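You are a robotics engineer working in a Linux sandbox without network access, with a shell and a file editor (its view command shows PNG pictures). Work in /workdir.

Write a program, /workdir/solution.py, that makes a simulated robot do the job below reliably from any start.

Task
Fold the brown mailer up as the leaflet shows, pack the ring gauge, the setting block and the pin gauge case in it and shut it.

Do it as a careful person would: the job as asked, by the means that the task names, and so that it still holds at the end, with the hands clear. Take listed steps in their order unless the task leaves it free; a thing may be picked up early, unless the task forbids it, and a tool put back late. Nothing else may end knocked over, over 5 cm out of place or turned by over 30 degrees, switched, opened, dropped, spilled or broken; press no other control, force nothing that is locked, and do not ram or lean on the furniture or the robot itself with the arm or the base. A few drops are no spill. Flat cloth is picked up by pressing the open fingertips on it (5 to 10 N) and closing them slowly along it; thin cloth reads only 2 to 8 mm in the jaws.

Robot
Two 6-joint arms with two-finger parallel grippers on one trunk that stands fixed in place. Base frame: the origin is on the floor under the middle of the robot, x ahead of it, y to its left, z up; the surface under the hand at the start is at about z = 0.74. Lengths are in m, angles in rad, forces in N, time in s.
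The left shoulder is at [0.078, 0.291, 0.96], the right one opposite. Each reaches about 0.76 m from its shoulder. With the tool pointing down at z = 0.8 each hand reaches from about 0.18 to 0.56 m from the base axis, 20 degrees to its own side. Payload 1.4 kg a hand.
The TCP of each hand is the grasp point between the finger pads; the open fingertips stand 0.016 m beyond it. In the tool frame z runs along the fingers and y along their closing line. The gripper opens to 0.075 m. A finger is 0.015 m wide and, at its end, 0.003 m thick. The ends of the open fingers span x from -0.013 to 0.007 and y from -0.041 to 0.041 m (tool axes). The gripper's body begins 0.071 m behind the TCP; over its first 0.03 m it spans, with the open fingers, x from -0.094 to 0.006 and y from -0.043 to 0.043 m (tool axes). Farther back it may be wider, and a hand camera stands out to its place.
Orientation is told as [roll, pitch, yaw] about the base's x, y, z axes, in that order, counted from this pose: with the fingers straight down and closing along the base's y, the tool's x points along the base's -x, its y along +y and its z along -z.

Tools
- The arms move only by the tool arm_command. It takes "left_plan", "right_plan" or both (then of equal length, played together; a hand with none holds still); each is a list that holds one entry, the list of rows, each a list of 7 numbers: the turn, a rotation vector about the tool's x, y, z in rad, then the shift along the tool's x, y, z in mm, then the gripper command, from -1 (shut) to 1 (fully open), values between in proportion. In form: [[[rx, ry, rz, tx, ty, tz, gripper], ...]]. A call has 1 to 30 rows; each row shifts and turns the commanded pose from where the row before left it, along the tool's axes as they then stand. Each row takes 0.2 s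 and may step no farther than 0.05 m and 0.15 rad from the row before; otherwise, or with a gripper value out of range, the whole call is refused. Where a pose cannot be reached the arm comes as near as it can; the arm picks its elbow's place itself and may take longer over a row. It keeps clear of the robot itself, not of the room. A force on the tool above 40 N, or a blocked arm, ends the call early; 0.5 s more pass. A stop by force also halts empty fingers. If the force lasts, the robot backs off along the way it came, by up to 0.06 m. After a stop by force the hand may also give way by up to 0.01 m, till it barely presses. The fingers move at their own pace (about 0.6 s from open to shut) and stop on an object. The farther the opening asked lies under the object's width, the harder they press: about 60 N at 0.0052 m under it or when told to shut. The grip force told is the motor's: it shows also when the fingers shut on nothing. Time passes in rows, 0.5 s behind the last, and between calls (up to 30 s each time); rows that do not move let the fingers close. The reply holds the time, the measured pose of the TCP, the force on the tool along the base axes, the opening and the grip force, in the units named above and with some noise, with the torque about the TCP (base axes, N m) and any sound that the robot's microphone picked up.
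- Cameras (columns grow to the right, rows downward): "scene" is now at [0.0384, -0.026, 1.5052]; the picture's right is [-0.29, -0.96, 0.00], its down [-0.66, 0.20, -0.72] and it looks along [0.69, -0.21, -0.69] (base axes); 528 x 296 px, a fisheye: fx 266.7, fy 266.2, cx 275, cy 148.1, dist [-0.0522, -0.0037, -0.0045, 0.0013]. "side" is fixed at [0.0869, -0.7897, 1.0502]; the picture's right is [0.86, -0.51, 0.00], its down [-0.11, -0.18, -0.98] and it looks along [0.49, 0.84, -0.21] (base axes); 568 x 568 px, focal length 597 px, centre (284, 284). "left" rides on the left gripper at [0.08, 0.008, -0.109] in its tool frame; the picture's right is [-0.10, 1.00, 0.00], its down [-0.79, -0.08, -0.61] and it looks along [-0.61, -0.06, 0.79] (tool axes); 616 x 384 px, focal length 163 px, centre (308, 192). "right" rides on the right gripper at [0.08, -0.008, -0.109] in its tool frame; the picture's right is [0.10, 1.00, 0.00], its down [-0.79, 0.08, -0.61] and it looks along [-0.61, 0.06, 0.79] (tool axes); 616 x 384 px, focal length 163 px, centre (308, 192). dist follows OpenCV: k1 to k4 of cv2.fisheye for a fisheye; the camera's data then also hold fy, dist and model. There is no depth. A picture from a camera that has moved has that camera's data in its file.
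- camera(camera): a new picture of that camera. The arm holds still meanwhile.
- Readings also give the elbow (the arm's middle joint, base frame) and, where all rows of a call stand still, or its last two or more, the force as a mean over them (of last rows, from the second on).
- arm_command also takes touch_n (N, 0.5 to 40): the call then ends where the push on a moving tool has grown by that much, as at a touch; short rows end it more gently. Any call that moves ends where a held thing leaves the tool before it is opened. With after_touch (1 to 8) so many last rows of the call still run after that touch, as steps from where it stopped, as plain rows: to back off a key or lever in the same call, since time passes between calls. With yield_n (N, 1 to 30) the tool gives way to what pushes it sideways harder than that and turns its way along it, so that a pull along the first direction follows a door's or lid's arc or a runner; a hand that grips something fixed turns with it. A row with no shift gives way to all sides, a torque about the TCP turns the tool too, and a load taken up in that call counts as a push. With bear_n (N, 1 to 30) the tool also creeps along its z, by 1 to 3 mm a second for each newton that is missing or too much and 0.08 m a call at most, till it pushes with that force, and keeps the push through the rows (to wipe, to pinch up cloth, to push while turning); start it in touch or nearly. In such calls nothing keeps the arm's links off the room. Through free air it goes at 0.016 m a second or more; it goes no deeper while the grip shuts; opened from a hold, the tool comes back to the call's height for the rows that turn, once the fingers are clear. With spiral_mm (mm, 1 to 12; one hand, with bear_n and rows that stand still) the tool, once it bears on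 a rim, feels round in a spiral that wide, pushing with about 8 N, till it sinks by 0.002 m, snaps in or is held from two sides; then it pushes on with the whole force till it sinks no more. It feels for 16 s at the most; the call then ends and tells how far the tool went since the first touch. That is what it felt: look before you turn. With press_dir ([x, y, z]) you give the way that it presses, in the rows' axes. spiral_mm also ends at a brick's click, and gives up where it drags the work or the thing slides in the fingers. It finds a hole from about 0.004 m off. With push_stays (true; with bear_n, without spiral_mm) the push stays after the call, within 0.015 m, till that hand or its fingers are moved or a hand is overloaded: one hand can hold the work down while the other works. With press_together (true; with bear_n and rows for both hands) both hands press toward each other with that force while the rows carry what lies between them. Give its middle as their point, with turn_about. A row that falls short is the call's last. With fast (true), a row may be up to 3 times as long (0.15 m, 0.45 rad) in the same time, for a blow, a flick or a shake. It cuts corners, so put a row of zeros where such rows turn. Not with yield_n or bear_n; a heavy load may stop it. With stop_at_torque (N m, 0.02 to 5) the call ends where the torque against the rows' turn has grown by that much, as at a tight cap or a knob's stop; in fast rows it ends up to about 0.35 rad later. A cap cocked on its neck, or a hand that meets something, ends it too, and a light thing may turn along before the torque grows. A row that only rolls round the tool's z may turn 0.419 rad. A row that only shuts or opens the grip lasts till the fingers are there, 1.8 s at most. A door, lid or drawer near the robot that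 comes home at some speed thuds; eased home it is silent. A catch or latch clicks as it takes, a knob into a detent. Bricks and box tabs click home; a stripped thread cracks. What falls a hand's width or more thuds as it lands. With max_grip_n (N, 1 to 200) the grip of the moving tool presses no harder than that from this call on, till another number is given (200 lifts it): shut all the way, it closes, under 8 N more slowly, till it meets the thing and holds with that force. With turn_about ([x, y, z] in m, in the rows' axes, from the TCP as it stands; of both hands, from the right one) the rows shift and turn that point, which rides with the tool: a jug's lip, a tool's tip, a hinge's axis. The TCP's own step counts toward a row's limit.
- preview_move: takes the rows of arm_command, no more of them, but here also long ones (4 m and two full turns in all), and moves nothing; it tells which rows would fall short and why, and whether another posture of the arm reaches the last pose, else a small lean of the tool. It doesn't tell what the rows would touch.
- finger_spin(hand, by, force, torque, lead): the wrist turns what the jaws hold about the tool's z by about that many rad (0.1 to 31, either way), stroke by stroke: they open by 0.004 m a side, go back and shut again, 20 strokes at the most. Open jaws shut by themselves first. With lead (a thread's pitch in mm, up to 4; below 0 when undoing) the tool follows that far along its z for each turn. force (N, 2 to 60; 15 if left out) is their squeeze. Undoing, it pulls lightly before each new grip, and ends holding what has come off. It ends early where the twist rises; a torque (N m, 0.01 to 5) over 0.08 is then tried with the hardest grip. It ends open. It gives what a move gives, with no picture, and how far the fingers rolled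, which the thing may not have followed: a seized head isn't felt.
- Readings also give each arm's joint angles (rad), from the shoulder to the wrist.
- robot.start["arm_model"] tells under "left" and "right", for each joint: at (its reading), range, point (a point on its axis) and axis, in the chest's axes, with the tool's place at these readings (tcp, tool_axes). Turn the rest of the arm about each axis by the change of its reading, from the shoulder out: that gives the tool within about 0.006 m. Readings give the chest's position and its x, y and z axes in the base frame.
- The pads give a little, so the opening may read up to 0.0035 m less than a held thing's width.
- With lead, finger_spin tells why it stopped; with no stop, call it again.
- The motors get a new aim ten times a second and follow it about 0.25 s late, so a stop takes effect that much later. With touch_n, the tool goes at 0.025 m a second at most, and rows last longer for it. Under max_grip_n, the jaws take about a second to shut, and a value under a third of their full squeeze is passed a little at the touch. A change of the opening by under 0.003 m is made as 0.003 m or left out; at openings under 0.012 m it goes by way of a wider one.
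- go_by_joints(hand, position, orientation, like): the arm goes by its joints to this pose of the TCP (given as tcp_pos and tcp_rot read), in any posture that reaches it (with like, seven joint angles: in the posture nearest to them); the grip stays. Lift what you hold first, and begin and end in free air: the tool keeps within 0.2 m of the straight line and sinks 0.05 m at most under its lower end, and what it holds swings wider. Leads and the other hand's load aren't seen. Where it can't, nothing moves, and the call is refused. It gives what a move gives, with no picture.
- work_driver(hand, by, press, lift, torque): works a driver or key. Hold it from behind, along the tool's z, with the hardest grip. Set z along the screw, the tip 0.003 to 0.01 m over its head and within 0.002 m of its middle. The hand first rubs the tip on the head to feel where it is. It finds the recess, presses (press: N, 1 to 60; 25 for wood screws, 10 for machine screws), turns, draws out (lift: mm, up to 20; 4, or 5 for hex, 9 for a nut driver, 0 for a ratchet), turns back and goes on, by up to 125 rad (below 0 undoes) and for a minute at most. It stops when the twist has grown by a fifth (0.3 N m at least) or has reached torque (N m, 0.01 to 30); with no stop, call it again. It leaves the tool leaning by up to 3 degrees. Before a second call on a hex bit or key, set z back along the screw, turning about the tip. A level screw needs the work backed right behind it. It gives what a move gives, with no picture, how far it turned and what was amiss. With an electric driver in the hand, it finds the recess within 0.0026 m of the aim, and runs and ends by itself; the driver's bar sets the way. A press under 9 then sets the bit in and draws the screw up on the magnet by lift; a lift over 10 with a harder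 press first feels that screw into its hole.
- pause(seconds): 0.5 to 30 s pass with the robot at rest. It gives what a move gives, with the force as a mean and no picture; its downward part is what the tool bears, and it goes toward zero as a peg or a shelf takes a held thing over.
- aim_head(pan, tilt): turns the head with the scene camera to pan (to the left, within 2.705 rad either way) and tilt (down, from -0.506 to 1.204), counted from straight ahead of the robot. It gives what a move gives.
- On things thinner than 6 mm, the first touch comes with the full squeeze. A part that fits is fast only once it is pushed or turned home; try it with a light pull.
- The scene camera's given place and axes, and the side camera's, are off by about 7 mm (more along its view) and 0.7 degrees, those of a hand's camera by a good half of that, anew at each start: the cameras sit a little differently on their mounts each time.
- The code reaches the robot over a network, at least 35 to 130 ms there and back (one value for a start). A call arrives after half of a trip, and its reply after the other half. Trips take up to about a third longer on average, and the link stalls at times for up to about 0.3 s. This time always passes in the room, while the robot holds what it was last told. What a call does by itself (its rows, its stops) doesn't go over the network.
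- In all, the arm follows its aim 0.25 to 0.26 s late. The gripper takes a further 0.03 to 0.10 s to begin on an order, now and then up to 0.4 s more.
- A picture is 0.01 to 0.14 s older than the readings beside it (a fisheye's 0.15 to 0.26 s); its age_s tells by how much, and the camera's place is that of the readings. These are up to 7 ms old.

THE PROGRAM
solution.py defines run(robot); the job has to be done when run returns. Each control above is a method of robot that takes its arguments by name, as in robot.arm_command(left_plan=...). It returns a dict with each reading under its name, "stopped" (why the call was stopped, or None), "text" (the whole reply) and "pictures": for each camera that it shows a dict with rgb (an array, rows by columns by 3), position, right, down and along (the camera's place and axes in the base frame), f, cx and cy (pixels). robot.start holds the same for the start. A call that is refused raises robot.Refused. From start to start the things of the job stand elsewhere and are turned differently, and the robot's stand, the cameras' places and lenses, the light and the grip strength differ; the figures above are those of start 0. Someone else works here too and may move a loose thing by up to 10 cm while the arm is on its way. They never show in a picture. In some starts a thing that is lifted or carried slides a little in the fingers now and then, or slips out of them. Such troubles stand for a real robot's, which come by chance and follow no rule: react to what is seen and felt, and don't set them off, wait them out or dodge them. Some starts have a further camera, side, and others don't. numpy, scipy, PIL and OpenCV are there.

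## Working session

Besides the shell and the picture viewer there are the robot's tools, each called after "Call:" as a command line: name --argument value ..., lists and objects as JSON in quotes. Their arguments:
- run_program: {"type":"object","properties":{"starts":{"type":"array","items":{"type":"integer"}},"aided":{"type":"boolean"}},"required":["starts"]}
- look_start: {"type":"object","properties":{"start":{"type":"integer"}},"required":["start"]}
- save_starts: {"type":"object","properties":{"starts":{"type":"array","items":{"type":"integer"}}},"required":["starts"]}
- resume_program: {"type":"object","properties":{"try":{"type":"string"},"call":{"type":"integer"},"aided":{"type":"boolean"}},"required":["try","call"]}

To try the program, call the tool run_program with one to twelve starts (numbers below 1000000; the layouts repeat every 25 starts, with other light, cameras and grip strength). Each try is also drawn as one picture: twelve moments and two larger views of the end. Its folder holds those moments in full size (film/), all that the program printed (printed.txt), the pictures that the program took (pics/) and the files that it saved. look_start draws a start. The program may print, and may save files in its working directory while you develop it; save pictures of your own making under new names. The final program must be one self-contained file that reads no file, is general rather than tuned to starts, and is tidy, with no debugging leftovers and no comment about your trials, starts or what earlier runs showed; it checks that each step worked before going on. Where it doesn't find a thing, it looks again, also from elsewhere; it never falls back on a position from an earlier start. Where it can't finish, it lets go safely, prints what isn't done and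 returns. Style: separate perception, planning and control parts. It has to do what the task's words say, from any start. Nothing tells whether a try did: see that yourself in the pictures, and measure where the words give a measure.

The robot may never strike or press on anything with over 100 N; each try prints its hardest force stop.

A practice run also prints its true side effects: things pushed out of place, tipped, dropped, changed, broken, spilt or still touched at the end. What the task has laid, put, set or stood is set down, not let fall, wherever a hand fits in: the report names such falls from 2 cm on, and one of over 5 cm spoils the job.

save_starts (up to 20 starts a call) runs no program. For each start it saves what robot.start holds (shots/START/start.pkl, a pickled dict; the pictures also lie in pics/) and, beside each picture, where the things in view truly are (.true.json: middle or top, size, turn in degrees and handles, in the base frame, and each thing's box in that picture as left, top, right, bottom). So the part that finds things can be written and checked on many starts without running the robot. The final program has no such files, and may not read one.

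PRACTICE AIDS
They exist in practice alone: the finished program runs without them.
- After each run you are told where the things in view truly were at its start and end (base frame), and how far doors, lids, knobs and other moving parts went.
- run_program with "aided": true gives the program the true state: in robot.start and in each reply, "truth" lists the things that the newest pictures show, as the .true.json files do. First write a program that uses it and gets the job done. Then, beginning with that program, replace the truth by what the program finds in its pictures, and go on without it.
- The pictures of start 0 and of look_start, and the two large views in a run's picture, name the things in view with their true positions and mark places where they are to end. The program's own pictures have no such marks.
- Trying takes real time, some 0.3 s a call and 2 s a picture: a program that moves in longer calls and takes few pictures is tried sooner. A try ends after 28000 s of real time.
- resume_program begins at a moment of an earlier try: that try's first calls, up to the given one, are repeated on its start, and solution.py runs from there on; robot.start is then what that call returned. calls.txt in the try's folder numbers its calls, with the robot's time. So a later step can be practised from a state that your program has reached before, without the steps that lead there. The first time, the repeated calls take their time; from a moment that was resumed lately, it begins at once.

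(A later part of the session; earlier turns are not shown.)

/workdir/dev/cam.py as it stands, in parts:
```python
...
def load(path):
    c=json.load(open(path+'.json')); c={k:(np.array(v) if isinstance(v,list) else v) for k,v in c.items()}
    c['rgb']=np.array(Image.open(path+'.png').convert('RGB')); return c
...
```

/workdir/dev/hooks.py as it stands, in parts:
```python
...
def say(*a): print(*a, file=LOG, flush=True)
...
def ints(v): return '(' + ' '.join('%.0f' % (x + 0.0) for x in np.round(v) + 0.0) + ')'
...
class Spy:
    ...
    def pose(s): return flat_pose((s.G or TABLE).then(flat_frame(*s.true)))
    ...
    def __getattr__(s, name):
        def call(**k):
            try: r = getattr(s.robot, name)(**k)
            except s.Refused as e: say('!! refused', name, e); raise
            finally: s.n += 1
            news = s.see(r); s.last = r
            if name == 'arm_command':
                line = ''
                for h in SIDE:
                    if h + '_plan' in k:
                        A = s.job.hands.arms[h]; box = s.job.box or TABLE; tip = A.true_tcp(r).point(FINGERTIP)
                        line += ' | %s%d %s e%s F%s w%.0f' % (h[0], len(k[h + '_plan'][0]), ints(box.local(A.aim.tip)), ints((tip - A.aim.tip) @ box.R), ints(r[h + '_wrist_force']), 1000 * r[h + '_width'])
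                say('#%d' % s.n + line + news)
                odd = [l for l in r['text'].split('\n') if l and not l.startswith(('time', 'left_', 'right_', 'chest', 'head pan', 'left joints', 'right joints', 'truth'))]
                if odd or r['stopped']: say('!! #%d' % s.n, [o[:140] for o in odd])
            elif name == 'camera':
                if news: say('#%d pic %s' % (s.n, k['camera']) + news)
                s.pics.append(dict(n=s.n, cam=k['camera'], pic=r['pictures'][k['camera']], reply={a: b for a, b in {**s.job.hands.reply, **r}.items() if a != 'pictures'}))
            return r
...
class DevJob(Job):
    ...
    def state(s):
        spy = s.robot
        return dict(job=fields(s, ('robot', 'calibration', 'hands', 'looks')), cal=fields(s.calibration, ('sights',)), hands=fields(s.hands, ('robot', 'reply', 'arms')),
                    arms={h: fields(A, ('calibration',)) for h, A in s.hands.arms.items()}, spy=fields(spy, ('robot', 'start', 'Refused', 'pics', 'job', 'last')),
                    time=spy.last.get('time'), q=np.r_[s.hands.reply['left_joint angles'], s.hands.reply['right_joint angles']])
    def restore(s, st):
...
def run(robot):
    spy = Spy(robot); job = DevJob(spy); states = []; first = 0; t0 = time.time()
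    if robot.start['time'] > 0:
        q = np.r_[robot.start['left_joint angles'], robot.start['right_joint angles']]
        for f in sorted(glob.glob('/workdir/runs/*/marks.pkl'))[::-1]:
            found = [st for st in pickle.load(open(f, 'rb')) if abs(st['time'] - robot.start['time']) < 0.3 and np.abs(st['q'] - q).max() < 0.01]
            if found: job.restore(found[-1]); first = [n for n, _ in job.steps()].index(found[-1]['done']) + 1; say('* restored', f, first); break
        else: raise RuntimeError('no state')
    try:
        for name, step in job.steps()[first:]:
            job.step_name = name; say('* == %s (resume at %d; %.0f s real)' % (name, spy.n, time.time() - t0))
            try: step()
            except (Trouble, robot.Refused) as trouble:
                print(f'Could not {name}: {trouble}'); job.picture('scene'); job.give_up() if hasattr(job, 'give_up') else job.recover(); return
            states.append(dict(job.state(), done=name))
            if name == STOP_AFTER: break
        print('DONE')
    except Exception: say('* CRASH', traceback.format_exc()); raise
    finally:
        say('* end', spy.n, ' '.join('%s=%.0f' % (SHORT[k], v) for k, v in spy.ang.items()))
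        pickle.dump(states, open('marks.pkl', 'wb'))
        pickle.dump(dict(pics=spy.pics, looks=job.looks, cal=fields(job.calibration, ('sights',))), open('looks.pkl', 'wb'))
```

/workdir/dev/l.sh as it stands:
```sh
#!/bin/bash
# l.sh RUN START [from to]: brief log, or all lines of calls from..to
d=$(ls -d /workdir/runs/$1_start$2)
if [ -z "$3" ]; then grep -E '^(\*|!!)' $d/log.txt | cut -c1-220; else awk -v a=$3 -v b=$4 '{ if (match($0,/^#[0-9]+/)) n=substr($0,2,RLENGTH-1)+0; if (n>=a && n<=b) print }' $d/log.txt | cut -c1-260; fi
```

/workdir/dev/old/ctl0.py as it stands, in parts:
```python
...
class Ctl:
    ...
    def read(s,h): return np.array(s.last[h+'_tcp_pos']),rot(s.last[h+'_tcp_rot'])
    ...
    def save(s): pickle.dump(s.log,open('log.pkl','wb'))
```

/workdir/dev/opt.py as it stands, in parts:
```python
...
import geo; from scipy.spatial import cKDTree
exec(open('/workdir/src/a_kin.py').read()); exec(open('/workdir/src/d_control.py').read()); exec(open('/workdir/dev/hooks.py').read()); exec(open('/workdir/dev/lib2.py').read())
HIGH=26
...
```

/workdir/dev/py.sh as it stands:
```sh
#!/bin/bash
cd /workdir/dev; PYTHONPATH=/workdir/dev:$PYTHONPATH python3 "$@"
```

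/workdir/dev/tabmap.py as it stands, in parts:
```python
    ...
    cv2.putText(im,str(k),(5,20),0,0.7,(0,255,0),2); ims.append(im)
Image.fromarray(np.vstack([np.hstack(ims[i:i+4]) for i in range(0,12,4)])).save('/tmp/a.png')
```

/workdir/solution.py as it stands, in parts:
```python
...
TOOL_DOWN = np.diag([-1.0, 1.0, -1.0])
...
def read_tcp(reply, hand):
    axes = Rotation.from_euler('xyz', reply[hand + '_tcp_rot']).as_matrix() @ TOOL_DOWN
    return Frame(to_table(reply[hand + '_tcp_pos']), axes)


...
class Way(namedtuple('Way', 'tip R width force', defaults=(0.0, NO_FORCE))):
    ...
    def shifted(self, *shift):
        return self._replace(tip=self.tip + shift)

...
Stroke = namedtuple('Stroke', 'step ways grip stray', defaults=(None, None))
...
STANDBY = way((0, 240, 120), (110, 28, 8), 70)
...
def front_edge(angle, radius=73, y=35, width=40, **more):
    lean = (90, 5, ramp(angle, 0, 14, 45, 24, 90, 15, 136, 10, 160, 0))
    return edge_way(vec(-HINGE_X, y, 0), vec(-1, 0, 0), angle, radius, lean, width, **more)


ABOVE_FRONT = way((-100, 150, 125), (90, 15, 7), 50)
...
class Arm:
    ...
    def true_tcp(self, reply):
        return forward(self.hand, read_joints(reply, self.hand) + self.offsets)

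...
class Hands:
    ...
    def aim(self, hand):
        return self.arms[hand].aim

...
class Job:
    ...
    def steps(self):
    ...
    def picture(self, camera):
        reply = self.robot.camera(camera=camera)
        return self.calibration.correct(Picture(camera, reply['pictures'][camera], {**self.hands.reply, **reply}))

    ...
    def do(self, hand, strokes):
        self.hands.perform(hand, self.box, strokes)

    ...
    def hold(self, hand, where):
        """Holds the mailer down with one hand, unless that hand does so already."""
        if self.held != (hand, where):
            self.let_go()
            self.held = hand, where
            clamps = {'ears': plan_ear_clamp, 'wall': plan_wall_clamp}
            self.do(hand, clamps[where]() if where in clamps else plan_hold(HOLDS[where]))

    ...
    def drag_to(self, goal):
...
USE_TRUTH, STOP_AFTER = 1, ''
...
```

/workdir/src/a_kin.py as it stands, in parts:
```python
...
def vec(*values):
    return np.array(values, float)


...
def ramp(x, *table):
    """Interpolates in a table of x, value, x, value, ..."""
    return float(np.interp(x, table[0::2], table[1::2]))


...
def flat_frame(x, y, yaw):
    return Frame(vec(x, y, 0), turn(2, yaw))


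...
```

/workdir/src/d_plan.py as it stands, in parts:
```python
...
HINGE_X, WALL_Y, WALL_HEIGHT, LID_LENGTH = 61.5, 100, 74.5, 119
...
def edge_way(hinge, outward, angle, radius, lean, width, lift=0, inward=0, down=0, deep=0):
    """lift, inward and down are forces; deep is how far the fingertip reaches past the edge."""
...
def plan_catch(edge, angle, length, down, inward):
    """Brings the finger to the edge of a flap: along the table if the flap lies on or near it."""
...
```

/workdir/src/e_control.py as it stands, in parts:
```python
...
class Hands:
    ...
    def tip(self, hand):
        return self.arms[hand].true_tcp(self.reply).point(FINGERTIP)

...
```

```bash
cd /workdir; grep -h -A1 " front | l (-11[0-9] 35 [0-9])" runs/0[0-6]*/log.txt | grep -v "^--" | cut -c1-150 | tail -24; grep -c SLIP runs/0[0-6]*/log.txt | grep -v ":0"; dev/l.sh 077 2 112 135 | grep -v "stops so far: 1, the hardest at 40 N'\]$"
```

```text
#21 36s front | l (-119 35 7) err(3 3 0) F(-6 -3 -2) w31.3
        box (369 4 0) z0 t0 F=3
#10 25s front | l (-115 35 5) err(3 6 -5) F(-8 1 4) w40.6
#11 27s front | l (-106 36 45) err(4 6 -1) F(-5 -4 -3) w40.8
#10 25s front | l (-115 35 5) err(3 5 -5) F(-9 2 4) w40.6
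#11 27s front | l (-106 36 44) err(3 6 -3) F(-5 0 -4) w40.8
runs/025_start2/log.txt:1
runs/029_start2/log.txt:3
runs/032_start2/log.txt:3
runs/046_start2/log.txt:1
runs/047_start2/log.txt:12
#115 | r9 (190 -5 58) e(0 1 0) F(0 0 -2) w0   >> box=(378 4 0)
#116 | r13 (0 -240 120) e(-3 -1 0) F(4 1 0) w70
* look #117 1s box (378 4 0) err(-2 2 0)
#118 | r13 (0 10 12) e(-2 -2 -2) F(0 0 2) w0
#119 | r7 (0 10 7) e(-4 -6 -2) F(-2 -3 24) w0   >> box=(378 3 0)
#120 | l16 (200 185 30) e(0 0 1) F(1 -1 0) w0   >> box=(378 4 0)
#121 | l9 (200 122 7) e(0 42 2) F(1 0 -1) w0   >> box=(379 5 0)
!! #121 ['stops so far: 1, the hardest at 40 N', 'stopped in row 6 (left hand): the force on the tool passed its limit at 40 N (the readings are from after the stop); the commanded pose is n']
* PRINT Trying again: a move fell short: stopped in row 6 (left hand): the force on the tool passed its limit at 40 N (the readings are from after the stop); the commanded pose is now the measured one
#122 | l2 (200 164 9) e(0 -1 2) F(-1 1 1) w12
#123 | l12 (192 201 120) e(0 -2 -2) F(5 1 -1) w12
#124 | r2 (0 10 9) e(3 -1 1) F(0 0 0) w12   >> box=(378 5 0)
#125 | r11 (-8 -12 120) e(-2 -3 -3) F(1 0 -2) w12   >> box=(377 4 0)
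#126 | l14 (0 240 120) e(-1 -2 -1) F(4 1 0) w70 | r14 (0 -240 120) e(-4 -4 0) F(-2 1 -1) w70
* look #129 3s box (377 4 0) err(-1 3 0) B=0/-0? Lid=0/-0? Lw=20/21
#130 | r13 (0 10 12) e(-6 -5 -3) F(0 0 2) w0   >> box=(378 5 0)
#131 | r7 (0 10 7) e(-8 -9 -3) F(-1 -3 23) w0
#132 | l16 (200 185 30) e(0 1 -3) F(0 0 0) w0
#133 | l9 (200 122 7) e(5 14 -2) F(-3 4 3) w0
#134 | l7 (199 82 22) e(4 13 -8) F(9 6 -3) w0   >> B=2 Lw=51 box=(378 5 -1)
#135 | l30 (77 70 136) e(-1 3 -12) F(7 1 -3) w0   >> B=86 Lw=24 Lid=6 box=(379 4 -2)
```

```bash
cd /workdir; ls -d runs/04[5-9]* runs/05[0-3]*; for r in 046 047 048; do echo "== $r"; grep -v "^ *!!" runs/${r}_start2/log.txt | cut -c1-110 | head -34; done; cat dev/old/exp15.py dev/old/exp16.py dev/old/exp17.py | cut -c1-250;  grep -n "def lift_edge" -A16 dev/old/lib2.py | cut -c1-250
```

```text
runs/045_start2
runs/046_start2
runs/047_start2
runs/048_start2
runs/049_start2
runs/050_start2
runs/051_start2
runs/052_start2
runs/053_start2
== 046
        box (369 4 -1) z0 t0 F=82 B=84 Lfe=-5 Lbe=-11 Lw=18 Rfe=78
restored /workdir/runs/045_start2/states.pkl 84
lean 14 Fz 3 Fr 7>7 Fz2 1.5 bk 0 rate 2.0 (-4 -4 -2) (0 -7 6) (-2 22 7) (0 0 0) SLIP (369 4 -1)
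lean 14 Fz 3 Fr 7>7 Fz2 1.5 bk 6 rate 2.0 (-6 4 -1) (-1 -5 3) (-4 6 3) (4 8 7) OK (369 4 -1)
lean 14 Fz 4 Fr 11>7 Fz2 2.0 bk 0 rate 2.0 (-4 5 -1) (1 -7 5) (-3 6 3) (4 8 7) OK (369 4 -2)
lean 14 Fz 4 Fr 11>7 Fz2 2.0 bk 6 rate 2.0 (-5 5 -1) (1 -6 4) (-4 6 2) (4 7 7) OK (369 5 -2)
lean 14 Fz 4 Fr 11>11 Fz2 4.0 bk 0 rate 2.0 (-4 5 0) (-1 -10 7) (-3 9 3) (0 11 12) OK (369 5 -2)
TROUBLE a move fell short: stopped in row 11 (right hand): the force on the tool passed its limit at 40 N (the
#107 pic left
#108 pic right
#109 pic side
== 047
        box (369 4 -1) z0 t0 F=82 B=84 Lfe=-5 Lbe=-11 Lw=18 Rfe=78
restored /workdir/runs/045_start2/states.pkl 84
lean 4 Fz 3 Fr 7>7 Fz2 1.5 bk 0 gap 7 (-4 4 -2) (-3 -5 3) (-4 5 2) (4 7 7) OK (369 4 -1)
lean 4 Fz 3 Fr 7>7 Fz2 1.5 bk 4 gap 12 (-4 4 -2) (-3 -5 2) (-4 6 2) (4 8 8) OK (369 4 -1)
lean 4 Fz 3 Fr 7>7 Fz2 1.5 bk -3 gap 4 (-3 4 -1) (-1 -7 5) (-2 5 2) (4 7 7) OK (369 4 -1)
lean 4 Fz 3 Fr 9>7 Fz2 2.0 bk 0 gap 7 (-4 4 -2) (-1 -6 4) (-4 5 1) (4 8 7) OK (369 4 -1)
lean 4 Fz 3 Fr 9>7 Fz2 2.0 bk 4 gap 12 (-5 4 -2) (0 -6 4) (-4 6 2) (4 7 7) OK (369 4 -1)
lean 4 Fz 3 Fr 9>7 Fz2 2.0 bk -3 gap 4 (-4 4 -1) (-1 -7 5) (-4 5 1) (4 7 6) OK (369 4 -1)
lean 4 Fz 1 Fr 7>7 Fz2 1.0 bk 0 gap 7 (-5 4 -2) (-3 -6 3) (-4 6 2) (4 8 8) OK (369 4 -1)
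lean 4 Fz 1 Fr 7>7 Fz2 1.0 bk 4 gap 12 (-5 5 -2) (-3 -6 2) (-5 6 1) (4 7 7) OK (369 4 -1)
lean 4 Fz 1 Fr 7>7 Fz2 1.0 bk -3 gap 4 (-5 5 -1) (-3 -7 4) (-4 6 2) (4 7 7) OK (369 4 -1)
lean 4 Fz 2 Fr 9>7 Fz2 0.0 bk 0 gap 7 (-4 5 -1) (-2 -6 2) (-3 6 2) (4 8 8) OK (370 4 -1)
lean 4 Fz 2 Fr 9>7 Fz2 0.0 bk 4 gap 12 (-5 5 -1) (-3 -6 1) (-5 6 1) (3 8 8) OK (370 4 -1)
lean 4 Fz 2 Fr 9>7 Fz2 0.0 bk -3 gap 4 (-4 5 -1) (-2 -7 2) (-3 6 2) (4 8 8) OK (370 4 -1)
lean -4 Fz 3 Fr 7>7 Fz2 1.5 bk 0 gap 7 (-3 11 4) (-3 -4 5) (5 32 2) (0 0 0) SLIP (370 5 -1)
lean -4 Fz 3 Fr 7>7 Fz2 1.5 bk 4 gap 12 (1 21 3) (-1 -2 0) (6 32 4) (0 0 0) SLIP (370 5 -1)
lean -4 Fz 3 Fr 7>7 Fz2 1.5 bk -3 gap 4 (-1 22 3) (-3 -2 3) (3 31 1) (0 0 0) SLIP (370 5 -1)
lean -4 Fz 3 Fr 9>7 Fz2 2.0 bk 0 gap 7 (1 25 3) (-1 -2 4) (4 31 3) (0 0 0) SLIP (370 5 -1)
lean -4 Fz 3 Fr 9>7 Fz2 2.0 bk 4 gap 12 (1 23 2) (-2 -2 4) (5 32 3) (0 0 0) SLIP (370 5 -1)
lean -4 Fz 3 Fr 9>7 Fz2 2.0 bk -3 gap 4 (-3 21 2) (-3 -3 3) (3 31 1) (0 0 0) SLIP (370 5 -1)
lean -4 Fz 1 Fr 7>7 Fz2 1.0 bk 0 gap 7 (-3 12 3) (-2 -5 5) (5 32 4) (0 0 0) SLIP (370 5 -1)
lean -4 Fz 1 Fr 7>7 Fz2 1.0 bk 4 gap 12 (1 25 2) (-1 -2 2) (6 32 4) (0 0 0) SLIP (370 5 -1)
lean -4 Fz 1 Fr 7>7 Fz2 1.0 bk -3 gap 4 (-2 24 3) (-3 -1 4) (2 29 1) (0 0 0) SLIP (370 5 -1)
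lean -4 Fz 2 Fr 9>7 Fz2 0.0 bk 0 gap 7 (0 27 3) (-2 0 4) (3 29 2) (0 0 0) SLIP (370 5 -1)
lean -4 Fz 2 Fr 9>7 Fz2 0.0 bk 4 gap 12 (2 29 3) (-2 0 2) (4 30 2) (0 0 0) SLIP (370 5 -1)
lean -4 Fz 2 Fr 9>7 Fz2 0.0 bk -3 gap 4 (-3 20 3) (0 -2 3) (1 29 0) (0 0 0) SLIP (370 5 -1)
lean 12 Fz 3 Fr 7>7 Fz2 1.5 bk 0 gap 7 (-7 4 -1) (0 -6 5) (-6 5 1) (4 7 6) OK (371 5 -1)
lean 12 Fz 3 Fr 7>7 Fz2 1.5 bk 4 gap 12 (-7 4 -1) (0 -4 4) (-7 5 1) (4 7 6) OK (371 5 -1)
lean 12 Fz 3 Fr 7>7 Fz2 1.5 bk -3 gap 4 (-7 4 0) (-2 -6 4) (-6 5 1) (4 6 6) OK (371 5 -1)
lean 12 Fz 3 Fr 9>7 Fz2 2.0 bk 0 gap 7 (-8 4 -1) (-2 -5 5) (-7 5 1) (5 6 6) OK (371 5 -1)
lean 12 Fz 3 Fr 9>7 Fz2 2.0 bk 4 gap 12 (-5 5 -1) (0 -5 5) (-4 5 1) (5 6 6) OK (371 6 -1)
lean 12 Fz 3 Fr 9>7 Fz2 2.0 bk -3 gap 4 (-7 4 -1) (1 -6 5) (-6 4 1) (4 6 6) OK (371 6 -2)
lean 12 Fz 1 Fr 7>7 Fz2 1.0 bk 0 gap 7 (-7 4 -1) (0 -4 4) (-7 4 1) (4 6 6) OK (371 6 -2)
lean 12 Fz 1 Fr 7>7 Fz2 1.0 bk 4 gap 12 (-8 4 -1) (-2 -6 5) (-7 5 1) (5 6 6) OK (371 6 -2)
== 048
        box (369 4 -1) z0 t0 F=82 B=84 Lfe=-5 Lbe=-11 Lw=18 Rfe=78
restored /workdir/runs/045_start2/states.pkl 84
#85 220s  | l (12 50 16) err(-6 3 -4) F(-1 0 -2) w0.0
        box (369 4 -1) z0 t0 F=82 B=84 Lfe=-5 Rfe=78 Lbe=-11 Lw=18
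#86 221s  | l (18 58 12) err(-1 0 -1) F(1 -1 2) w0.0
#87 223s  | l (18 58 7) err(-7 3 -4) F(-1 1 21) w0.0
        box (369 4 -1) z0 t0 F=82 B=84 Lfe=-5 Rfe=78 Lbe=-11 Rw=2 Lw=18
#88 225s curl | r (3 -234 12) err(-2 -1 -1) F(0 0 2) w54.9
        box (369 4 -1) z0 t0 F=82 B=84 Lfe=-5 Rfe=78 Rbe=73 Lbe=-11 Lw=18
#89 228s curl | r (3 -227 4) err(-3 4 -1) F(-2 -6 3) w55.4
#90 231s curl | r (3 -200 70) err(-2 -4 -2) F(-1 -4 0) w55.3
        box (369 4 -1) z0 t0 F=82 B=84 Lfe=-5 Rfe=78 Rbe=73 Ro=4 Rt=26 Ri=15 Lbe=-11 Rw=2
#91 233s curl | r (3 -236 41) err(-6 -1 -3) F(1 1 -1) w54.9
        box (369 4 -1) z0 t0 F=82 B=84 Lfe=-5 Rfe=78 Rbe=73 Rt=8 Ri=2 Lbe=-11 Lw=18
#92 235s roll | r (0 -272 10) err(1 -1 0) F(-4 2 3) w0.0
        box (369 4 -1) z0 t0 F=82 B=84 Lfe=-5 Rt=8 Ri=2 Lbe=-11 Lw=18
#93 236s roll | r (0 -240 10) err(-2 -6 -1) F(1 -5 -1) w0.0
        box (369 4 -1) z0 t0 F=82 B=84 Lfe=-5 Rt=9 Ri=2 Lbe=-11 Lw=18
#94 240s roll | r (0 -201 81) err(3 -1 1) F(3 -2 0) w0.0
        box (369 4 -1) z0 t0 F=82 B=84 Lfe=-5 Rfe=78 Rbe=73 Ro=24 Rt=25 Ri=14 Lbe=-11 Rw=2
#95 242s roll | r (0 -165 114) err(4 2 5) F(-1 -2 -2) w44.9
        box (369 4 -1) z0 t0 F=79 B=76 Lfe=-5 Rfe=82 Rbe=80 Ro=61 Rt=20 Ri=9 Lbe=-11 Rw=2
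#96 244s roll | r (0 -114 115) err(2 0 0) F(-3 -2 0) w71.9
        box (369 4 -1) z0 t0 F=78 B=75 Lfe=-5 Rfe=90 Rbe=91 Ro=90 Rt=21 Ri=9 Lbe=-11 Rw=2
#97 pic side
#98 246s roll | r (0 -88 91) err(2 2 -1) F(-2 -1 3) w71.9
        box (369 4 -1) z0 t0 F=78 B=75 Lfe=-5 Rfe=100 Rbe=101 Ro=92 Rt=54 Ri=16 Lbe=-11 Rw=2
#99 pic side
#100 248s roll | r (0 -84 67) err(1 -1 -2) F(1 -1 4) w71.9
        box (369 4 -1) z0 t0 F=78 B=75 Lfe=-5 Rfe=99 Rbe=101 Ro=92 Rt=55 Ri=48 Lbe=-11 Rw=2
#101 pic side
#102 250s roll | r (0 -94 42) err(3 -2 1) F(0 1 6) w72.1
        box (369 4 -1) z0 t0 F=78 B=75 Lfe=-5 Rfe=98 Rbe=96 Ro=92 Rt=42 Ri=88 Lbe=-11 Rw=2
#103 pic side
def experiment(c):
    c.reframe(); c.guard=25; K,H='left','right'; c.tag='press'
    def Q(w,z,x=20,y=100,Fz=0,b=33): return W(K,x,y,z,180,0,b,w,(0,0,-Fz))
    if os.environ.get('DRY'): c.ang.update(F=90,B=88,Lw=2,Lid=-18,Rbe=90,Rfe=90,Lbe=90,Lfe=90,Lo=90,Lt=55,Li=123); c.move(left=[Q(10,22,2,b=22)],right=[W(H,3,98,10,180,0,28)]); say('----')
    c.move(4,left=[Q(14,26)]); c.arms[K].contact=vec(6,0,-62)
    for z,F in ((17,0),(16,10),(15,18),(15,23),(14,27),(14,30)):
        c.move(3,left=[Q(14,z,Fz=F)]*2)
    c.snap('side',K); c.move(3,dict(max_grip_n=20),left=[Q(0,14,Fz=28)]*7); c.snap(K); c.move(3,dict(max_grip_n=200),left=[Q(0,14,Fz=28)]*4); c.snap(K)
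    c.move(5,left=[Q(22,14,Fz=20)]); c.move(4,left=[Q(22,24)]); c.move(5,left=[Q(40,24)]); c.snap('side',K)
def experiment(c):
    c.reframe(); c.guard=25; K,H='left','right'; c.tag='top'
    def T(y,z,out,w,Fy=0,Fz=0,back=20,x=0):
        return W(K,x,y+cos(out)*w/2,z-sin(out)*w/2,180,out,back,w,(0,-Fy,-Fz))
    if os.environ.get('DRY'): c.ang.update(F=90,B=88,Lw=2,Lid=-18,Rbe=90,Rfe=90,Lbe=90,Lfe=90,Lo=90,Lt=11,Li=52); c.move(left=[T(76,112,15,72)],right=[W(H,3,98,10,180,0,28)]); say('----')
    c.move(5,left=[T(84,102,15,50,1.5,1),T(91,92,12,30,3,2)])
    for y,z,Fy,Fz in ((90,88,5,4),(89,84,6,7),(88,80,6,10),(88,75,5,12),(88,70,3,14),(89,65,1,14),(90,58,0,12)):
        c.move(3,left=[T(y,z,I(z,60,0,90,10),I(z,60,17,75,22,90,30),Fy,Fz)]*2)
    c.snap(K,'side')
    def Q(w,z,y=100,Fz=0): return W(K,0,y,z,180,0,20,w,(0,0,-Fz))
    c.move(4,left=[Q(16,40,98,4)]); c.move(4,left=[Q(14,22,99,2)]); c.move(4,left=[Q(9.6,22)]*4); c.snap(K); c.move(5,left=[Q(40,22)]); c.snap('side',K)
def experiment(c):
    c.reframe(); c.guard=25; K,H='left','right'; c.tag='again'
    def T(y,z,out,Fy=0,Fz=0,back=22,w=72,x=-2):
        return W(K,x,y+cos(out)*w/2,z-sin(out)*w/2,180,out,back,w,(0,Fy,Fz))
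    def B(p,r=52): return T(98-r*sin(p)+4*cos(p),74+r*cos(p)+2*sin(p),I(p,30,15,90,3),-2*cos(p),-2*sin(p),22)
    def Q(w,z,y=100,Fz=0): return W(K,2,y,z,180,0,22,w,(0,0,Fz))
    c.move(6,left=[Q(14,45,75),Q(14,80,65),Q(14,110,70)]); c.move(left=[T(75,115,5)]); c.snap('side')
    c.move(8,left=[T(65,90,3)]+[B(p) for p in (90,110,130)]); c.move(5,**{K:[Q(64,30,94)]})
    for w in (40,24,14,10,0):
        c.move(3,**{K:[Q(w,22)]*2})
    c.snap('side',K); c.move(5,**{K:[Q(20,22)]}); c.move(5,**{K:[Q(40,22)]}); c.snap('side',K)
26:def lift_edge(c,K,x,hy,L,back,name,top=55,Fr=8,lean=7,w=70,gap=8,Ft=2.5,Fz=6,follow=0.3,cam=180):
27-    def P(th,r=L,Fz=0,Fr=0,Ft=0,dz=0):
28-        ln=lean+follow*th; e=vec(0,cos(th),sin(th)); n=vec(0,-sin(th),cos(th))
29-        p=vec(x,hy,dz+7*abs(sin(back)))+r*e+vec(0,-cos(ln),sin(ln))*w/2
30-        return W(K,*p,cam,ln,back,w,n*Ft-e*Fr-vec(0,0,Fz))
31-    c.move(**{K:[P(0,L+gap,dz=60),P(0,L+gap,dz=8)]})
32-    c.move(5,**{K:[P(0,L+gap),P(0,L+gap,Fz*0.7)]+[P(0,L+gap*(1-k),Fz*(0.7+0.3*k),Fr*k) for k in np.linspace(0,1,9)[1:]]+[P(0,L,Fz,Fr)]*2}); c.draw()
33-    t0=0
34-    for t1 in (30,top):
35-        c.expect(**{name:t1}); c.move(8,**{K:([P(0,L,Fz/2,Fr),P(0,L,0,Fr)] if t0==0 else [])+[P(t,L,0,I(t,20,Fr,50,Fr*0.7),I(t,0,0,14,Ft)) for t in np.arange(t0+5,t1+1,5)]}); t0=t1
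36-        if (c.tip(K)-c.aim(K).tip)[1]*SIDE[K]<-22: say('   SLIP'); a=c.aim(K); c.move(**{K:[a._replace(tip=a.tip+[0,0,30],force=vec(0,0,0))]}); return False
37-    c.draw(); c.expect(**{name:0.56*(top-14)})
38-    c.move(8,**{K:[P(top*0.7,L,0,Fr*0.5,1),P(top*0.45,L,0,1,0),P(top*0.45,L+10),P(top*0.45,L+10,dz=15),P(top*0.45,L+10,dz=50)]})
39-    return True
40-def follow(c,h,ways,step=8,most=22,gain=0.8):
41-    bias=np.zeros(3)
42-    for way in ways:
```

```bash
cd /workdir; python3 - <<'E'
p='dev/hooks.py'; s=open(p).read()
s=s.replace("'right joints', 'truth'))]","'right joints', 'truth', 'stops so far'))]")
s=s.replace("""    try:
        for name, step in job.steps()[first:]:""","""    try:
        for name, step in [('experiment', lambda: experiment(job))] if 'experiment' in globals() else job.steps()[first:]:""")
s=s.replace("""line += ' | %s%d %s e%s F%s w%.0f' % (h[0],""","""tilt = np.degrees(Rotation.from_matrix(box.R.T @ A.true_tcp(r).R @ A.aim.R.T @ box.R).as_rotvec())
                        line += ' | %s%d %s e%s F%s w%.0f' % (h[0],""")
s=s.replace("""1000 * r[h + '_width'])
""","""1000 * r[h + '_width']) + (' a' + ints(tilt) if np.abs(tilt).max() > 2.5 else '')
""")
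open(p,'w').write(s)
E
cat > dev/b.sh <<'E'
#!/bin/bash
# b.sh final | b.sh TRUTH(0/1) ["stop after step"] [experiment file]
cd /workdir; export LC_ALL=C
if [ "$1" = final ]; then cat src/*.py > solution.py; else (cat src/*.py; echo "USE_TRUTH, STOP_AFTER = $1, '$2'"; cat dev/hooks.py $3) > solution.py; fi
python3 -c "import ast;ast.parse(open('/workdir/solution.py').read())"; wc -l solution.py
E
cat > /tmp/x.py <<'E'
def experiment(j):
    j.drag_to(j.places[1]); j.hold('right','base against the front')
    e=lambda r=73,**k: front_edge(0,r,**k)
    j.do('left',[Stroke(30,[ABOVE_FRONT,e(81).shifted(0,0,60),e(81).shifted(0,0,8)])]); j.picture('left')
    for w in [e(81),e(81,down=4.2),e(77,down=5,inward=3),e(73,down=6,inward=6),e(73,down=6,inward=10),e(73,down=3,inward=10),e(73,inward=10)]:
        j.do('left',[Stroke(5,[w,w])]); j.picture('left')
    # does go_by_joints set the command?
    j.do('left',[Stroke(10,[e(81),e(81).shifted(0,0,60)]),Stroke(30,[STANDBY])])
    A=j.hands.arms['left']; c=A.command; r=j.robot.go_by_joints(hand='left',position=list(c.p/1000+[0,0,0.74+0.01]),orientation=list(Rotation.from_matrix(c.R@TOOL_DOWN).as_euler('xyz')),like=list(j.hands.reply['left_joint angles']))
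    say('gbj',r['text'][:900], ints(read_tcp(r,'left').p-c.p), ints(read_tcp(j.hands.reply,'left').p-c.p))
    j.do('left',[Stroke(30,[STANDBY.shifted(0,0,40),STANDBY])]); j.do('left',[Stroke(30,[STANDBY.shifted(0,0,-40),STANDBY])])
E
dev/b.sh 1 "" /tmp/x.py; dev/l.sh 077 0 | grep ==
```

```text
1857 solution.py
* == find the mailer (resume at 0; 0 s real)
* == clear the gauges out of the way (resume at 42; 61 s real)
* == raise the back wall (resume at 78; 103 s real)
* == raise the front wall (resume at 142; 241 s real)
```

Call:
resume_program --try "077_start0" --call 142 --aided true

```text
start 0: the program crashed; ended at 248 s after 0 calls; force stops 0; side effects: mailer right inner is still touched; picture: runs/078_start0/film.png
truly, at the start (base frame, m): brown mailer middle [0.406, -0.03, 0.741], turned -68.0 degrees; ring gauge middle [0.526, 0.323, 0.748], turned -11.0 degrees; brown mailer inside top [0.409, -0.029, 0.743], turned -68.0 degrees; setting block middle [0.338, 0.319, 0.748], turned -43.0 degrees; pin gauge case middle [0.623, -0.304, 0.748], turned 59.0 degrees; brown mailer front wall middle [0.315, -0.067, 0.741], turned to 0.0 degrees (shut 90.0, open 0.0); brown mailer right front ear middle [0.364, -0.185, 0.741], turned to -0.0 degrees (shut 90.0, open 0.0); brown mailer left inner wall middle [0.323, 0.172, 0.741], turned to 0.0 degrees (shut 90.0, open 0.0); brown mailer left wall top middle [0.338, 0.136, 0.741], turned to 0.0 degrees (shut 90.0, open 0.0); brown mailer right outer wall middle [0.459, -0.16, 0.741], turned to -0.0 degrees (shut 90.0, open 0.0); brown mailer left front ear middle [0.268, 0.051, 0.741], turned to -0.0 degrees (shut 90.0, open 0.0); brown mailer left outer wall middle [0.353,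 0.099, 0.741], turned to 0.0 degrees (shut 90.0, open 0.0); brown mailer right wall top middle [0.474, -0.197, 0.741], turned to 0.0 degrees (shut 90.0, open 0.0); brown mailer back wall middle [0.496, 0.007, 0.741], turned to -0.0 degrees (shut 90.0, open 0.0); brown mailer left back ear middle [0.447, 0.124, 0.741], turned to 0.0 degrees (shut 90.0, open 0.0); brown mailer right inner wall middle [0.488, -0.233, 0.741], turned to 0.0 degrees (shut 90.0, open 0.0)
truly, at the end (base frame, m): brown mailer middle [0.387, 0.004, 0.742], turned -88.0 degrees; ring gauge middle [0.565, 0.336, 0.748], turned -9.0 degrees; brown mailer inside top [0.391, 0.004, 0.743], turned -88.0 degrees; setting block middle [0.36, 0.375, 0.748], turned 15.0 degrees; pin gauge case middle [0.623, -0.304, 0.748], turned 59.0 degrees; brown mailer right wall top middle [0.393, -0.176, 0.741], turned to -0.8 degrees (shut 90.0, open 0.0); brown mailer right inner wall middle [0.394, -0.215, 0.741], turned to 0.8 degrees (shut 90.0, open 0.0); brown mailer right outer wall middle [0.392, -0.136, 0.742], turned to -0.0 degrees (shut 90.0, open 0.0); brown mailer right front ear middle [0.295, -0.127, 0.742], turned to 1.3 degrees (shut 90.0, open 0.0); brown mailer right back ear middle [0.473, -0.121, 0.77], turned to -1.4 degrees (shut 90.0, open 0.0); brown mailer left inner wall middle [0.381, 0.223, 0.742], turned to -0.1 degrees (shut 90.0, open 0.0); brown mailer left wall top middle [0.382, 0.183, 0.742], turned to 0.1 degrees (shut 90.0, open 0.0); brown mailer left outer wall middle [0.383, 0.143, 0.742], turned to 0.0 degrees (shut 90.0, open 0.0); brown mailer left back ear middle [0.465, 0.134, 0.77], turned to 0.0 degrees (shut 90.0, open 0.0); brown mailer left lid wing middle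 [0.512, 0.125, 0.857], turned to 22.3 degrees (shut 90.0, open 0.0); brown mailer right lid wing middle [0.528, -0.112, 0.851], turned to -1.3 degrees (shut 90.0, open 0.0)
truly, parts that move: brown mailer front wall turns from 90 (shut) to 0 (open) degrees: 0 at the start, 0 to 0.2 on the way, 0.2 at the end; brown mailer right front ear turns from 90 (shut) to 0 (open) degrees: -0 at the start, -0 to 1.4 on the way, 1.3 at the end; brown mailer left inner wall turns from 90 (shut) to 0 (open) degrees: 0 at the start, -0.1 to 0 on the way, -0.1 at the end; brown mailer left wall top turns from 90 (shut) to 0 (open) degrees: 0 at the start, 0 to 0.2 on the way, 0.1 at the end; brown mailer right outer wall turns from 90 (shut) to 0 (open) degrees: -0 at the start, -0 to 2.5 on the way, -0 at the end; brown mailer left front ear turns from 90 (shut) to 0 (open) degrees: -0 at the start, -0 to -0 on the way, 0 at the end; brown mailer left outer wall turns from 90 (shut) to 0 (open) degrees: 0 at the start, -0.7 to 0.1 on the way, 0 at the end; brown mailer right wall top turns from 90 (shut) to 0 (open) degrees: 0 at the start, -0.8 to 5.3 on the way, -0.8 at the end
Traceback (most recent call last):
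  File "solution.py", line 1830, in run
    found = [st for st in pickle.load(open(f, 'rb')) if abs(st['time'] - robot.start['time']) < 0.3 and np.abs(st['q'] - q).max() < 0.01]
                                                            ~~~~~~~~~~~^~~~~~~~~~~~~~~~~~~~~
TypeError: unsupported operand type(s) for -: 'NoneType' and 'float'
```

```bash
cd /workdir; sed -i "s/time=spy.last.get('time')/time=s.hands.reply['time']/; s/if abs(st\['time'\] - robot.start\['time'\]) < 0.3 and np.abs(st\['q'\] - q).max() < 0.01\]/if abs((st['time'] or robot.start['time']) - robot.start['time']) < 15 and np.abs(st['q'] - q).max() < 0.004]/" dev/hooks.py; dev/b.sh 1 "" /tmp/x.py
```

```text
1857 solution.py
```

Call:
resume_program --try "077_start0" --call 142 --aided true

```text
start 0: the program ran to its end; ended at 289 s after 33 calls; force stops 0; side effects: mailer is still touched; picture: runs/079_start0/film.png
truly, at the start (base frame, m): brown mailer middle [0.406, -0.03, 0.741], turned -68.0 degrees; ring gauge middle [0.526, 0.323, 0.748], turned -11.0 degrees; brown mailer inside top [0.409, -0.029, 0.743], turned -68.0 degrees; setting block middle [0.338, 0.319, 0.748], turned -43.0 degrees; pin gauge case middle [0.623, -0.304, 0.748], turned 59.0 degrees; brown mailer front wall middle [0.315, -0.067, 0.741], turned to 0.0 degrees (shut 90.0, open 0.0); brown mailer right front ear middle [0.364, -0.185, 0.741], turned to -0.0 degrees (shut 90.0, open 0.0); brown mailer left inner wall middle [0.323, 0.172, 0.741], turned to 0.0 degrees (shut 90.0, open 0.0); brown mailer left wall top middle [0.338, 0.136, 0.741], turned to 0.0 degrees (shut 90.0, open 0.0); brown mailer right outer wall middle [0.459, -0.16, 0.741], turned to -0.0 degrees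 (shut 90.0, open 0.0); brown mailer left front ear middle [0.268, 0.051, 0.741], turned to -0.0 degrees (shut 90.0, open 0.0); brown mailer left outer wall middle [0.353, 0.099, 0.741], turned to 0.0 degrees (shut 90.0, open 0.0); brown mailer right wall top middle [0.474, -0.197, 0.741], turned to 0.0 degrees (shut 90.0, open 0.0); brown mailer back wall middle [0.496, 0.007, 0.741], turned to -0.0 degrees (shut 90.0, open 0.0); brown mailer left back ear middle [0.447, 0.124, 0.741], turned to 0.0 degrees (shut 90.0, open 0.0); brown mailer right inner wall middle [0.488, -0.233, 0.741], turned to 0.0 degrees (shut 90.0, open 0.0)
truly, at the end (base frame, m): brown mailer middle [0.407, 0.004, 0.741], turned -89.0 degrees; ring gauge middle [0.565, 0.336, 0.748], turned -9.0 degrees; brown mailer inside top [0.411, 0.004, 0.743], turned -89.0 degrees; setting block middle [0.36, 0.375, 0.748], turned 15.0 degrees; pin gauge case middle [0.623, -0.304, 0.748], turned 59.0 degrees; brown mailer back wall middle [0.49, 0.006, 0.771], turned to 52.3 degrees (shut 90.0, open 0.0); brown mailer front wall middle [0.309, 0.002, 0.742], turned to 0.1 degrees (shut 90.0, open 0.0); brown mailer right outer wall middle [0.409, -0.136, 0.742], turned to 0.0 degrees (shut 90.0, open 0.0); brown mailer right back ear middle [0.493, -0.122, 0.769], turned to -1.3 degrees (shut 90.0, open 0.0); brown mailer left inner wall middle [0.402, 0.223, 0.742], turned to -0.1 degrees (shut 90.0, open 0.0); brown mailer left outer wall middle [0.404, 0.144, 0.742], turned to 0.0 degrees (shut 90.0, open 0.0); brown mailer right front ear middle [0.312, -0.125, 0.742], turned to 1.2 degrees (shut 90.0, open 0.0); brown mailer left back ear middle [0.487, 0.134, 0.769], turned to 0.0 degrees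 (shut 90.0, open 0.0); brown mailer left wall top middle [0.403, 0.184, 0.742], turned to 0.2 degrees (shut 90.0, open 0.0); brown mailer lid middle [0.549, 0.007, 0.847], turned to 0.4 degrees (shut 90.0, open 0.0); brown mailer right wall top middle [0.41, -0.175, 0.742], turned to 0.1 degrees (shut 90.0, open 0.0)
truly, parts that move: brown mailer front wall turns from 90 (shut) to 0 (open) degrees: 0 at the start, 0 to 0.1 on the way, 0.1 at the end; brown mailer right front ear turns from 90 (shut) to 0 (open) degrees: -0 at the start, -0 to 1.3 on the way, 1.2 at the end; brown mailer left inner wall turns from 90 (shut) to 0 (open) degrees: 0 at the start, -0.1 to 0 on the way, -0.1 at the end; brown mailer left wall top turns from 90 (shut) to 0 (open) degrees: 0 at the start, 0 to 0.2 on the way, 0.2 at the end; brown mailer right outer wall turns from 90 (shut) to 0 (open) degrees: -0 at the start, -0 to 0.1 on the way, 0 at the end; brown mailer left front ear turns from 90 (shut) to 0 (open) degrees: -0 at the start, -0 to -0 on the way, 0 at the end; brown mailer left outer wall turns from 90 (shut) to 0 (open) degrees: 0 at the start, 0 to 0.1 on the way, 0 at the end; brown mailer right wall top turns from 90 (shut) to 0 (open) degrees: 0 at the start, -0.8 to 0.1 on the way, 0.1 at the end
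DONE
```

```bash
cd /workdir; dev/l.sh 079 0 152 180; cat > dev/sheet.py <<'E'
"""sheet.py RUN START cam first last [x0 y0 x1 y1 scale cols]: contact sheet of the pictures of calls first..last"""
import sys,pickle,numpy as np,cv2
from PIL import Image
a=sys.argv; P=[p for p in pickle.load(open(f'/workdir/runs/{a[1]}_start{a[2]}/looks.pkl','rb'))['pics'] if p['cam'] in a[3].split(',') and int(a[4])<=p['n']<=int(a[5])]
x0,y0,x1,y1,sc,cols=[float(v) for v in a[6:12]] if len(a)>6 else (0,0,616,384,1,3)
ims=[]
for p in P:
    im=np.zeros((600,700,3),np.uint8); r=np.asarray(p['pic']['rgb']); im[:r.shape[0],:r.shape[1]]=r
    im=cv2.resize(im[int(y0):int(y1),int(x0):int(x1)],None,fx=sc,fy=sc,interpolation=cv2.INTER_CUBIC); cv2.putText(im,'%d %s'%(p['n'],p['cam']),(4,16),0,0.5,(255,255,0)); ims.append(im)
cols=int(min(cols,len(ims)))
while len(ims)%cols: ims.append(ims[0]*0)
Image.fromarray(np.vstack([np.hstack(ims[i:i+cols]) for i in range(0,len(ims),cols)])).save('/tmp/a.png')
E
dev/py.sh sheet.py 079 0 left 0 999 230 130 390 240 2.5 4
```

```text
#153 | r13 (5 0 12) e(-4 1 -1) F(0 0 1) w0   >> B=52 Lid=0
#154 | r7 (5 0 7) e(-8 0 -3) F(3 -2 19) w0
#155 | l12 (-123 35 13) e(-3 2 -1) F(0 0 2) w39
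#157 | l3 (-123 35 5) e(-4 3 2) F(0 1 6) w39
#159 | l3 (-123 35 5) e(-4 3 1) F(-1 -1 11) w38
#161 | l3 (-119 35 5) e(-5 4 1) F(-7 2 9) w39
#163 | l3 (-115 35 5) e(3 2 2) F(-7 2 7) w39
#165 | l3 (-115 35 5) e(6 1 2) F(-9 1 8) w39
#167 | l2 (-115 35 5) e(7 0 3) F(-9 -2 5) w40
#169 | l2 (-115 35 5) e(7 0 3) F(-9 1 2) w40
#171 | l10 (-123 35 65) e(2 2 2) F(0 0 -1) w39
#172 | l9 (0 240 120) e(-3 0 -2) F(0 -1 0) w70
gbj time: 286.5
left_tcp_pos: [0.397, 0.2539, 0.8806]
left_tcp_rot: [-0.114, -0.47, -1.098]
left_wrist_force: [-1.4, -0.7, -0.9]
left_ft_torque: [0.04, -0.04, 0.02]
left_width: 0.0699
left_grip_force: 0.0
left_joint angles: [0.017, 0.283, 0.0, 1.902, 0.831, 1.105, -1.077]
left_elbow: [0.153, 0.2979, 1.2139]
right_tcp_pos: [0.4068, 0.0007, 0.7576]
right_tcp_rot: [0.573, -0.496, 0.892]
right_wrist_force: [3.1, -1.0, 18.1]
right_ft_torque: [-0.08, 0.1, -0.02]
right_width: 0.0
right_grip_force: 40.8
right_joint angles: [0.508, 0.937, 0.0, 1.475, 0.508, 0.86, -0.45]
right_elbow: [0.2631, -0.1869, 1.1161]
chest position: [0.0, -0.0001, 0.96]
chest axes: [[1.0, 0.0, 0.0002], [0.0, 1.0, 0.0], [-0.0002, 0.0, 1.0]]
head pan, tilt: [0.0, 1.1] (-2 0 8) (-3 -1 0)
#174 | l4 (0 240 120) e(-2 0 6) F(0 0 0) w70
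#175 | l4 (0 240 120) e(0 2 11) F(0 -1 -2) w70
* PRINT DONE
* end 175 F=0 B=52 Lfe=0 Lbe=0 Lo=0 Lt=0 Li=-0 Rfe=1 Ro=0 Rt=0 Ri=0 Lw=22 Rbe=-1 Lid=0 T=0 Rw=-1
```

View /tmp/a.png

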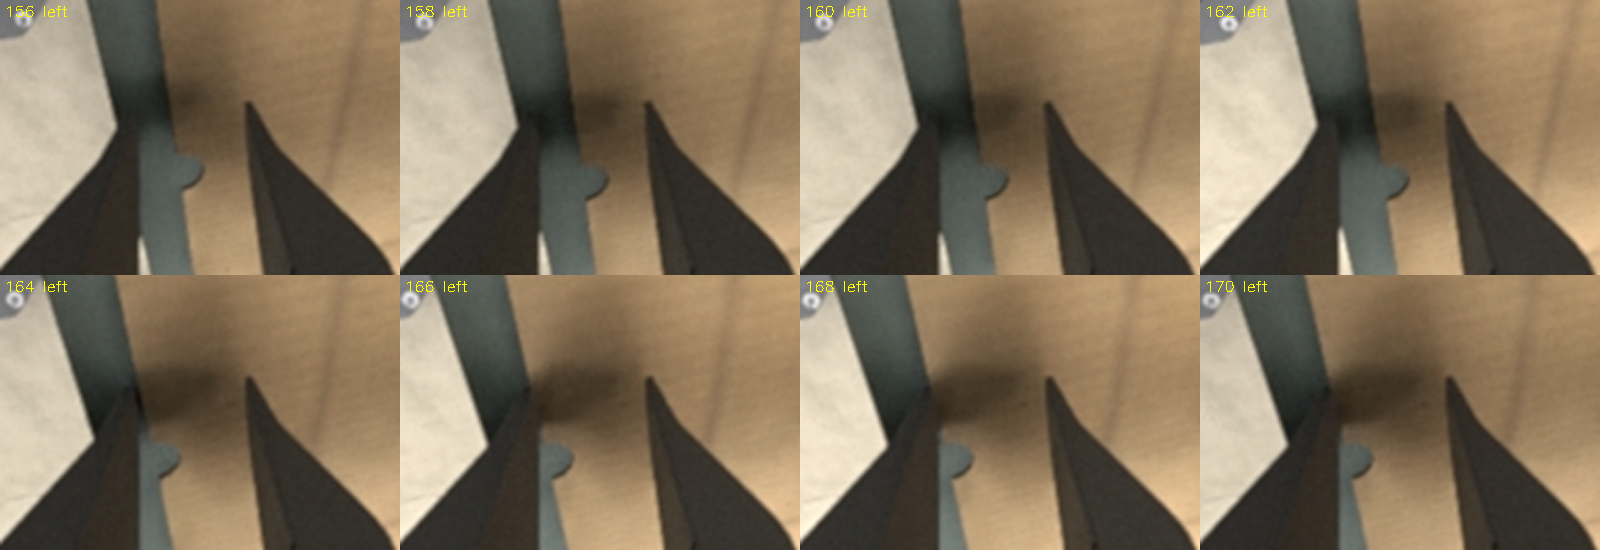

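```bash
cd /workdir; cat > /tmp/x.py <<'E'
def experiment(j):
    j.drag_to(j.places[1]); j.hold('right','base against the front'); spy=j.robot
    j.do('left',[Stroke(30,[ABOVE_FRONT])])
    for out in (5,22):
      for lean in (3,8,14):
        for inward,keep in ((7,0),(11,0),(11,3)):
            def e(a,r=73,**k): return edge_way(vec(-HINGE_X,45,0),vec(-1,0,0),a,r,(90,out,lean+0.2*a),40,**k)
            st=plan_catch(e,0,73,6,inward); st[0]=Stroke(30,st[0].ways[1:]); 
            j.do('left',st+[Stroke(8,[e(a,inward=inward,lift=ramp(a,0,-keep,14,3.5)) for a in (0,5,10,15,15)])]); F=spy.ang['front']; err=j.hands.tip('left')-j.hands.aim('left').tip
            j.do('left',[Stroke(8,[e(8,inward=inward*0.6,lift=1),e(6,inward=1),e(6,82),e(6,82).shifted(0,0,15)])])
            say('* out',out,'lean',lean,'in',inward,'keep',keep,'F %.1f'%F,ints(err),'rest %.1f'%spy.ang['front'],ints(spy.pose()))
            j.box=flat_frame(*spy.pose())
E
dev/b.sh 1 "" /tmp/x.py
```

```text
1858 solution.py
```

Call:
resume_program --try "077_start0" --call 142 --aided true

```text
start 0: the program ran to its end; ended at 418 s after 85 calls; force stops 0; side effects: mailer is still touched; picture: runs/080_start0/film.png
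truly, at the start (base frame, m): brown mailer middle [0.406, -0.03, 0.741], turned -68.0 degrees; ring gauge middle [0.526, 0.323, 0.748], turned -11.0 degrees; brown mailer inside top [0.409, -0.029, 0.743], turned -68.0 degrees; setting block middle [0.338, 0.319, 0.748], turned -43.0 degrees; pin gauge case middle [0.623, -0.304, 0.748], turned 59.0 degrees; brown mailer front wall middle [0.315, -0.067, 0.741], turned to 0.0 degrees (shut 90.0, open 0.0); brown mailer right front ear middle [0.364, -0.185, 0.741], turned to -0.0 degrees (shut 90.0, open 0.0); brown mailer left inner wall middle [0.323, 0.172, 0.741], turned to 0.0 degrees (shut 90.0, open 0.0); brown mailer left wall top middle [0.338, 0.136, 0.741], turned to 0.0 degrees (shut 90.0, open 0.0); brown mailer right outer wall middle [0.459, -0.16, 0.741], turned to -0.0 degrees (shut 90.0, open 0.0); brown mailer left front ear middle [0.268, 0.051, 0.741], turned to -0.0 degrees (shut 90.0, open 0.0); brown mailer left outer wall middle [0.353, 0.099, 0.741], turned to 0.0 degrees (shut 90.0, open 0.0); brown mailer right wall top middle [0.474, -0.197, 0.741], turned to 0.0 degrees (shut 90.0, open 0.0); brown mailer back wall middle [0.496, 0.007, 0.741], turned to -0.0 degrees (shut 90.0, open 0.0); brown mailer left back ear middle [0.447, 0.124, 0.741], turned to 0.0 degrees (shut 90.0, open 0.0); brown mailer right inner wall middle [0.488, -0.233, 0.741], turned to 0.0 degrees (shut 90.0, open 0.0)
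truly, at the end (base frame, m): brown mailer middle [0.415, 0.006, 0.741], turned -92.0 degrees; ring gauge middle [0.565, 0.336, 0.748], turned -9.0 degrees; brown mailer inside top [0.419, 0.006, 0.743], turned -92.0 degrees; setting block middle [0.36, 0.375, 0.748], turned 15.0 degrees; pin gauge case middle [0.623, -0.304, 0.748], turned 59.0 degrees; brown mailer front wall middle [0.317, 0.009, 0.741], turned to 0.0 degrees (shut 90.0, open 0.0); brown mailer back wall middle [0.499, 0.003, 0.77], turned to 51.6 degrees (shut 90.0, open 0.0); brown mailer left front ear middle [0.323, 0.137, 0.742], turned to 0.1 degrees (shut 90.0, open 0.0); brown mailer right outer wall middle [0.41, -0.134, 0.742], turned to 0.6 degrees (shut 90.0, open 0.0); brown mailer right back ear middle [0.494, -0.125, 0.769], turned to -1.1 degrees (shut 90.0, open 0.0); brown mailer right front ear middle [0.314, -0.118, 0.742], turned to 1.0 degrees (shut 90.0, open 0.0); brown mailer left outer wall middle [0.42, 0.146, 0.742], turned to 0.1 degrees (shut 90.0, open 0.0); brown mailer left back ear middle [0.503, 0.13, 0.769], turned to 0.0 degrees (shut 90.0, open 0.0); brown mailer lid middle [0.559, 0.001, 0.846], turned to 0.3 degrees (shut 90.0, open 0.0); brown mailer right wall top middle [0.408, -0.174, 0.742], turned to -0.0 degrees (shut 90.0, open 0.0); brown mailer left wall top middle [0.421, 0.185, 0.742], turned to -0.0 degrees (shut 90.0, open 0.0)
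truly, parts that move: brown mailer front wall turns from 90 (shut) to 0 (open) degrees: 0 at the start, 0 to 14.1 on the way, 0 at the end; brown mailer right front ear turns from 90 (shut) to 0 (open) degrees: -0 at the start, -0 to 1.3 on the way, 1 at the end; brown mailer left inner wall turns from 90 (shut) to 0 (open) degrees: 0 at the start, -0.1 to 0 on the way, -0.1 at the end; brown mailer left wall top turns from 90 (shut) to 0 (open) degrees: 0 at the start, 0 to 0.2 on the way, -0 at the end; brown mailer right outer wall turns from 90 (shut) to 0 (open) degrees: -0 at the start, -0 to 0.6 on the way, 0.6 at the end; brown mailer left front ear turns from 90 (shut) to 0 (open) degrees: -0 at the start, -0 to 0.1 on the way, 0.1 at the end; brown mailer left outer wall turns from 90 (shut) to 0 (open) degrees: 0 at the start, 0 to 0.3 on the way, 0.1 at the end; brown mailer right wall top turns from 90 (shut) to 0 (open) degrees: 0 at the start, -0.8 to 0.1 on the way, -0 at the end
DONE
```

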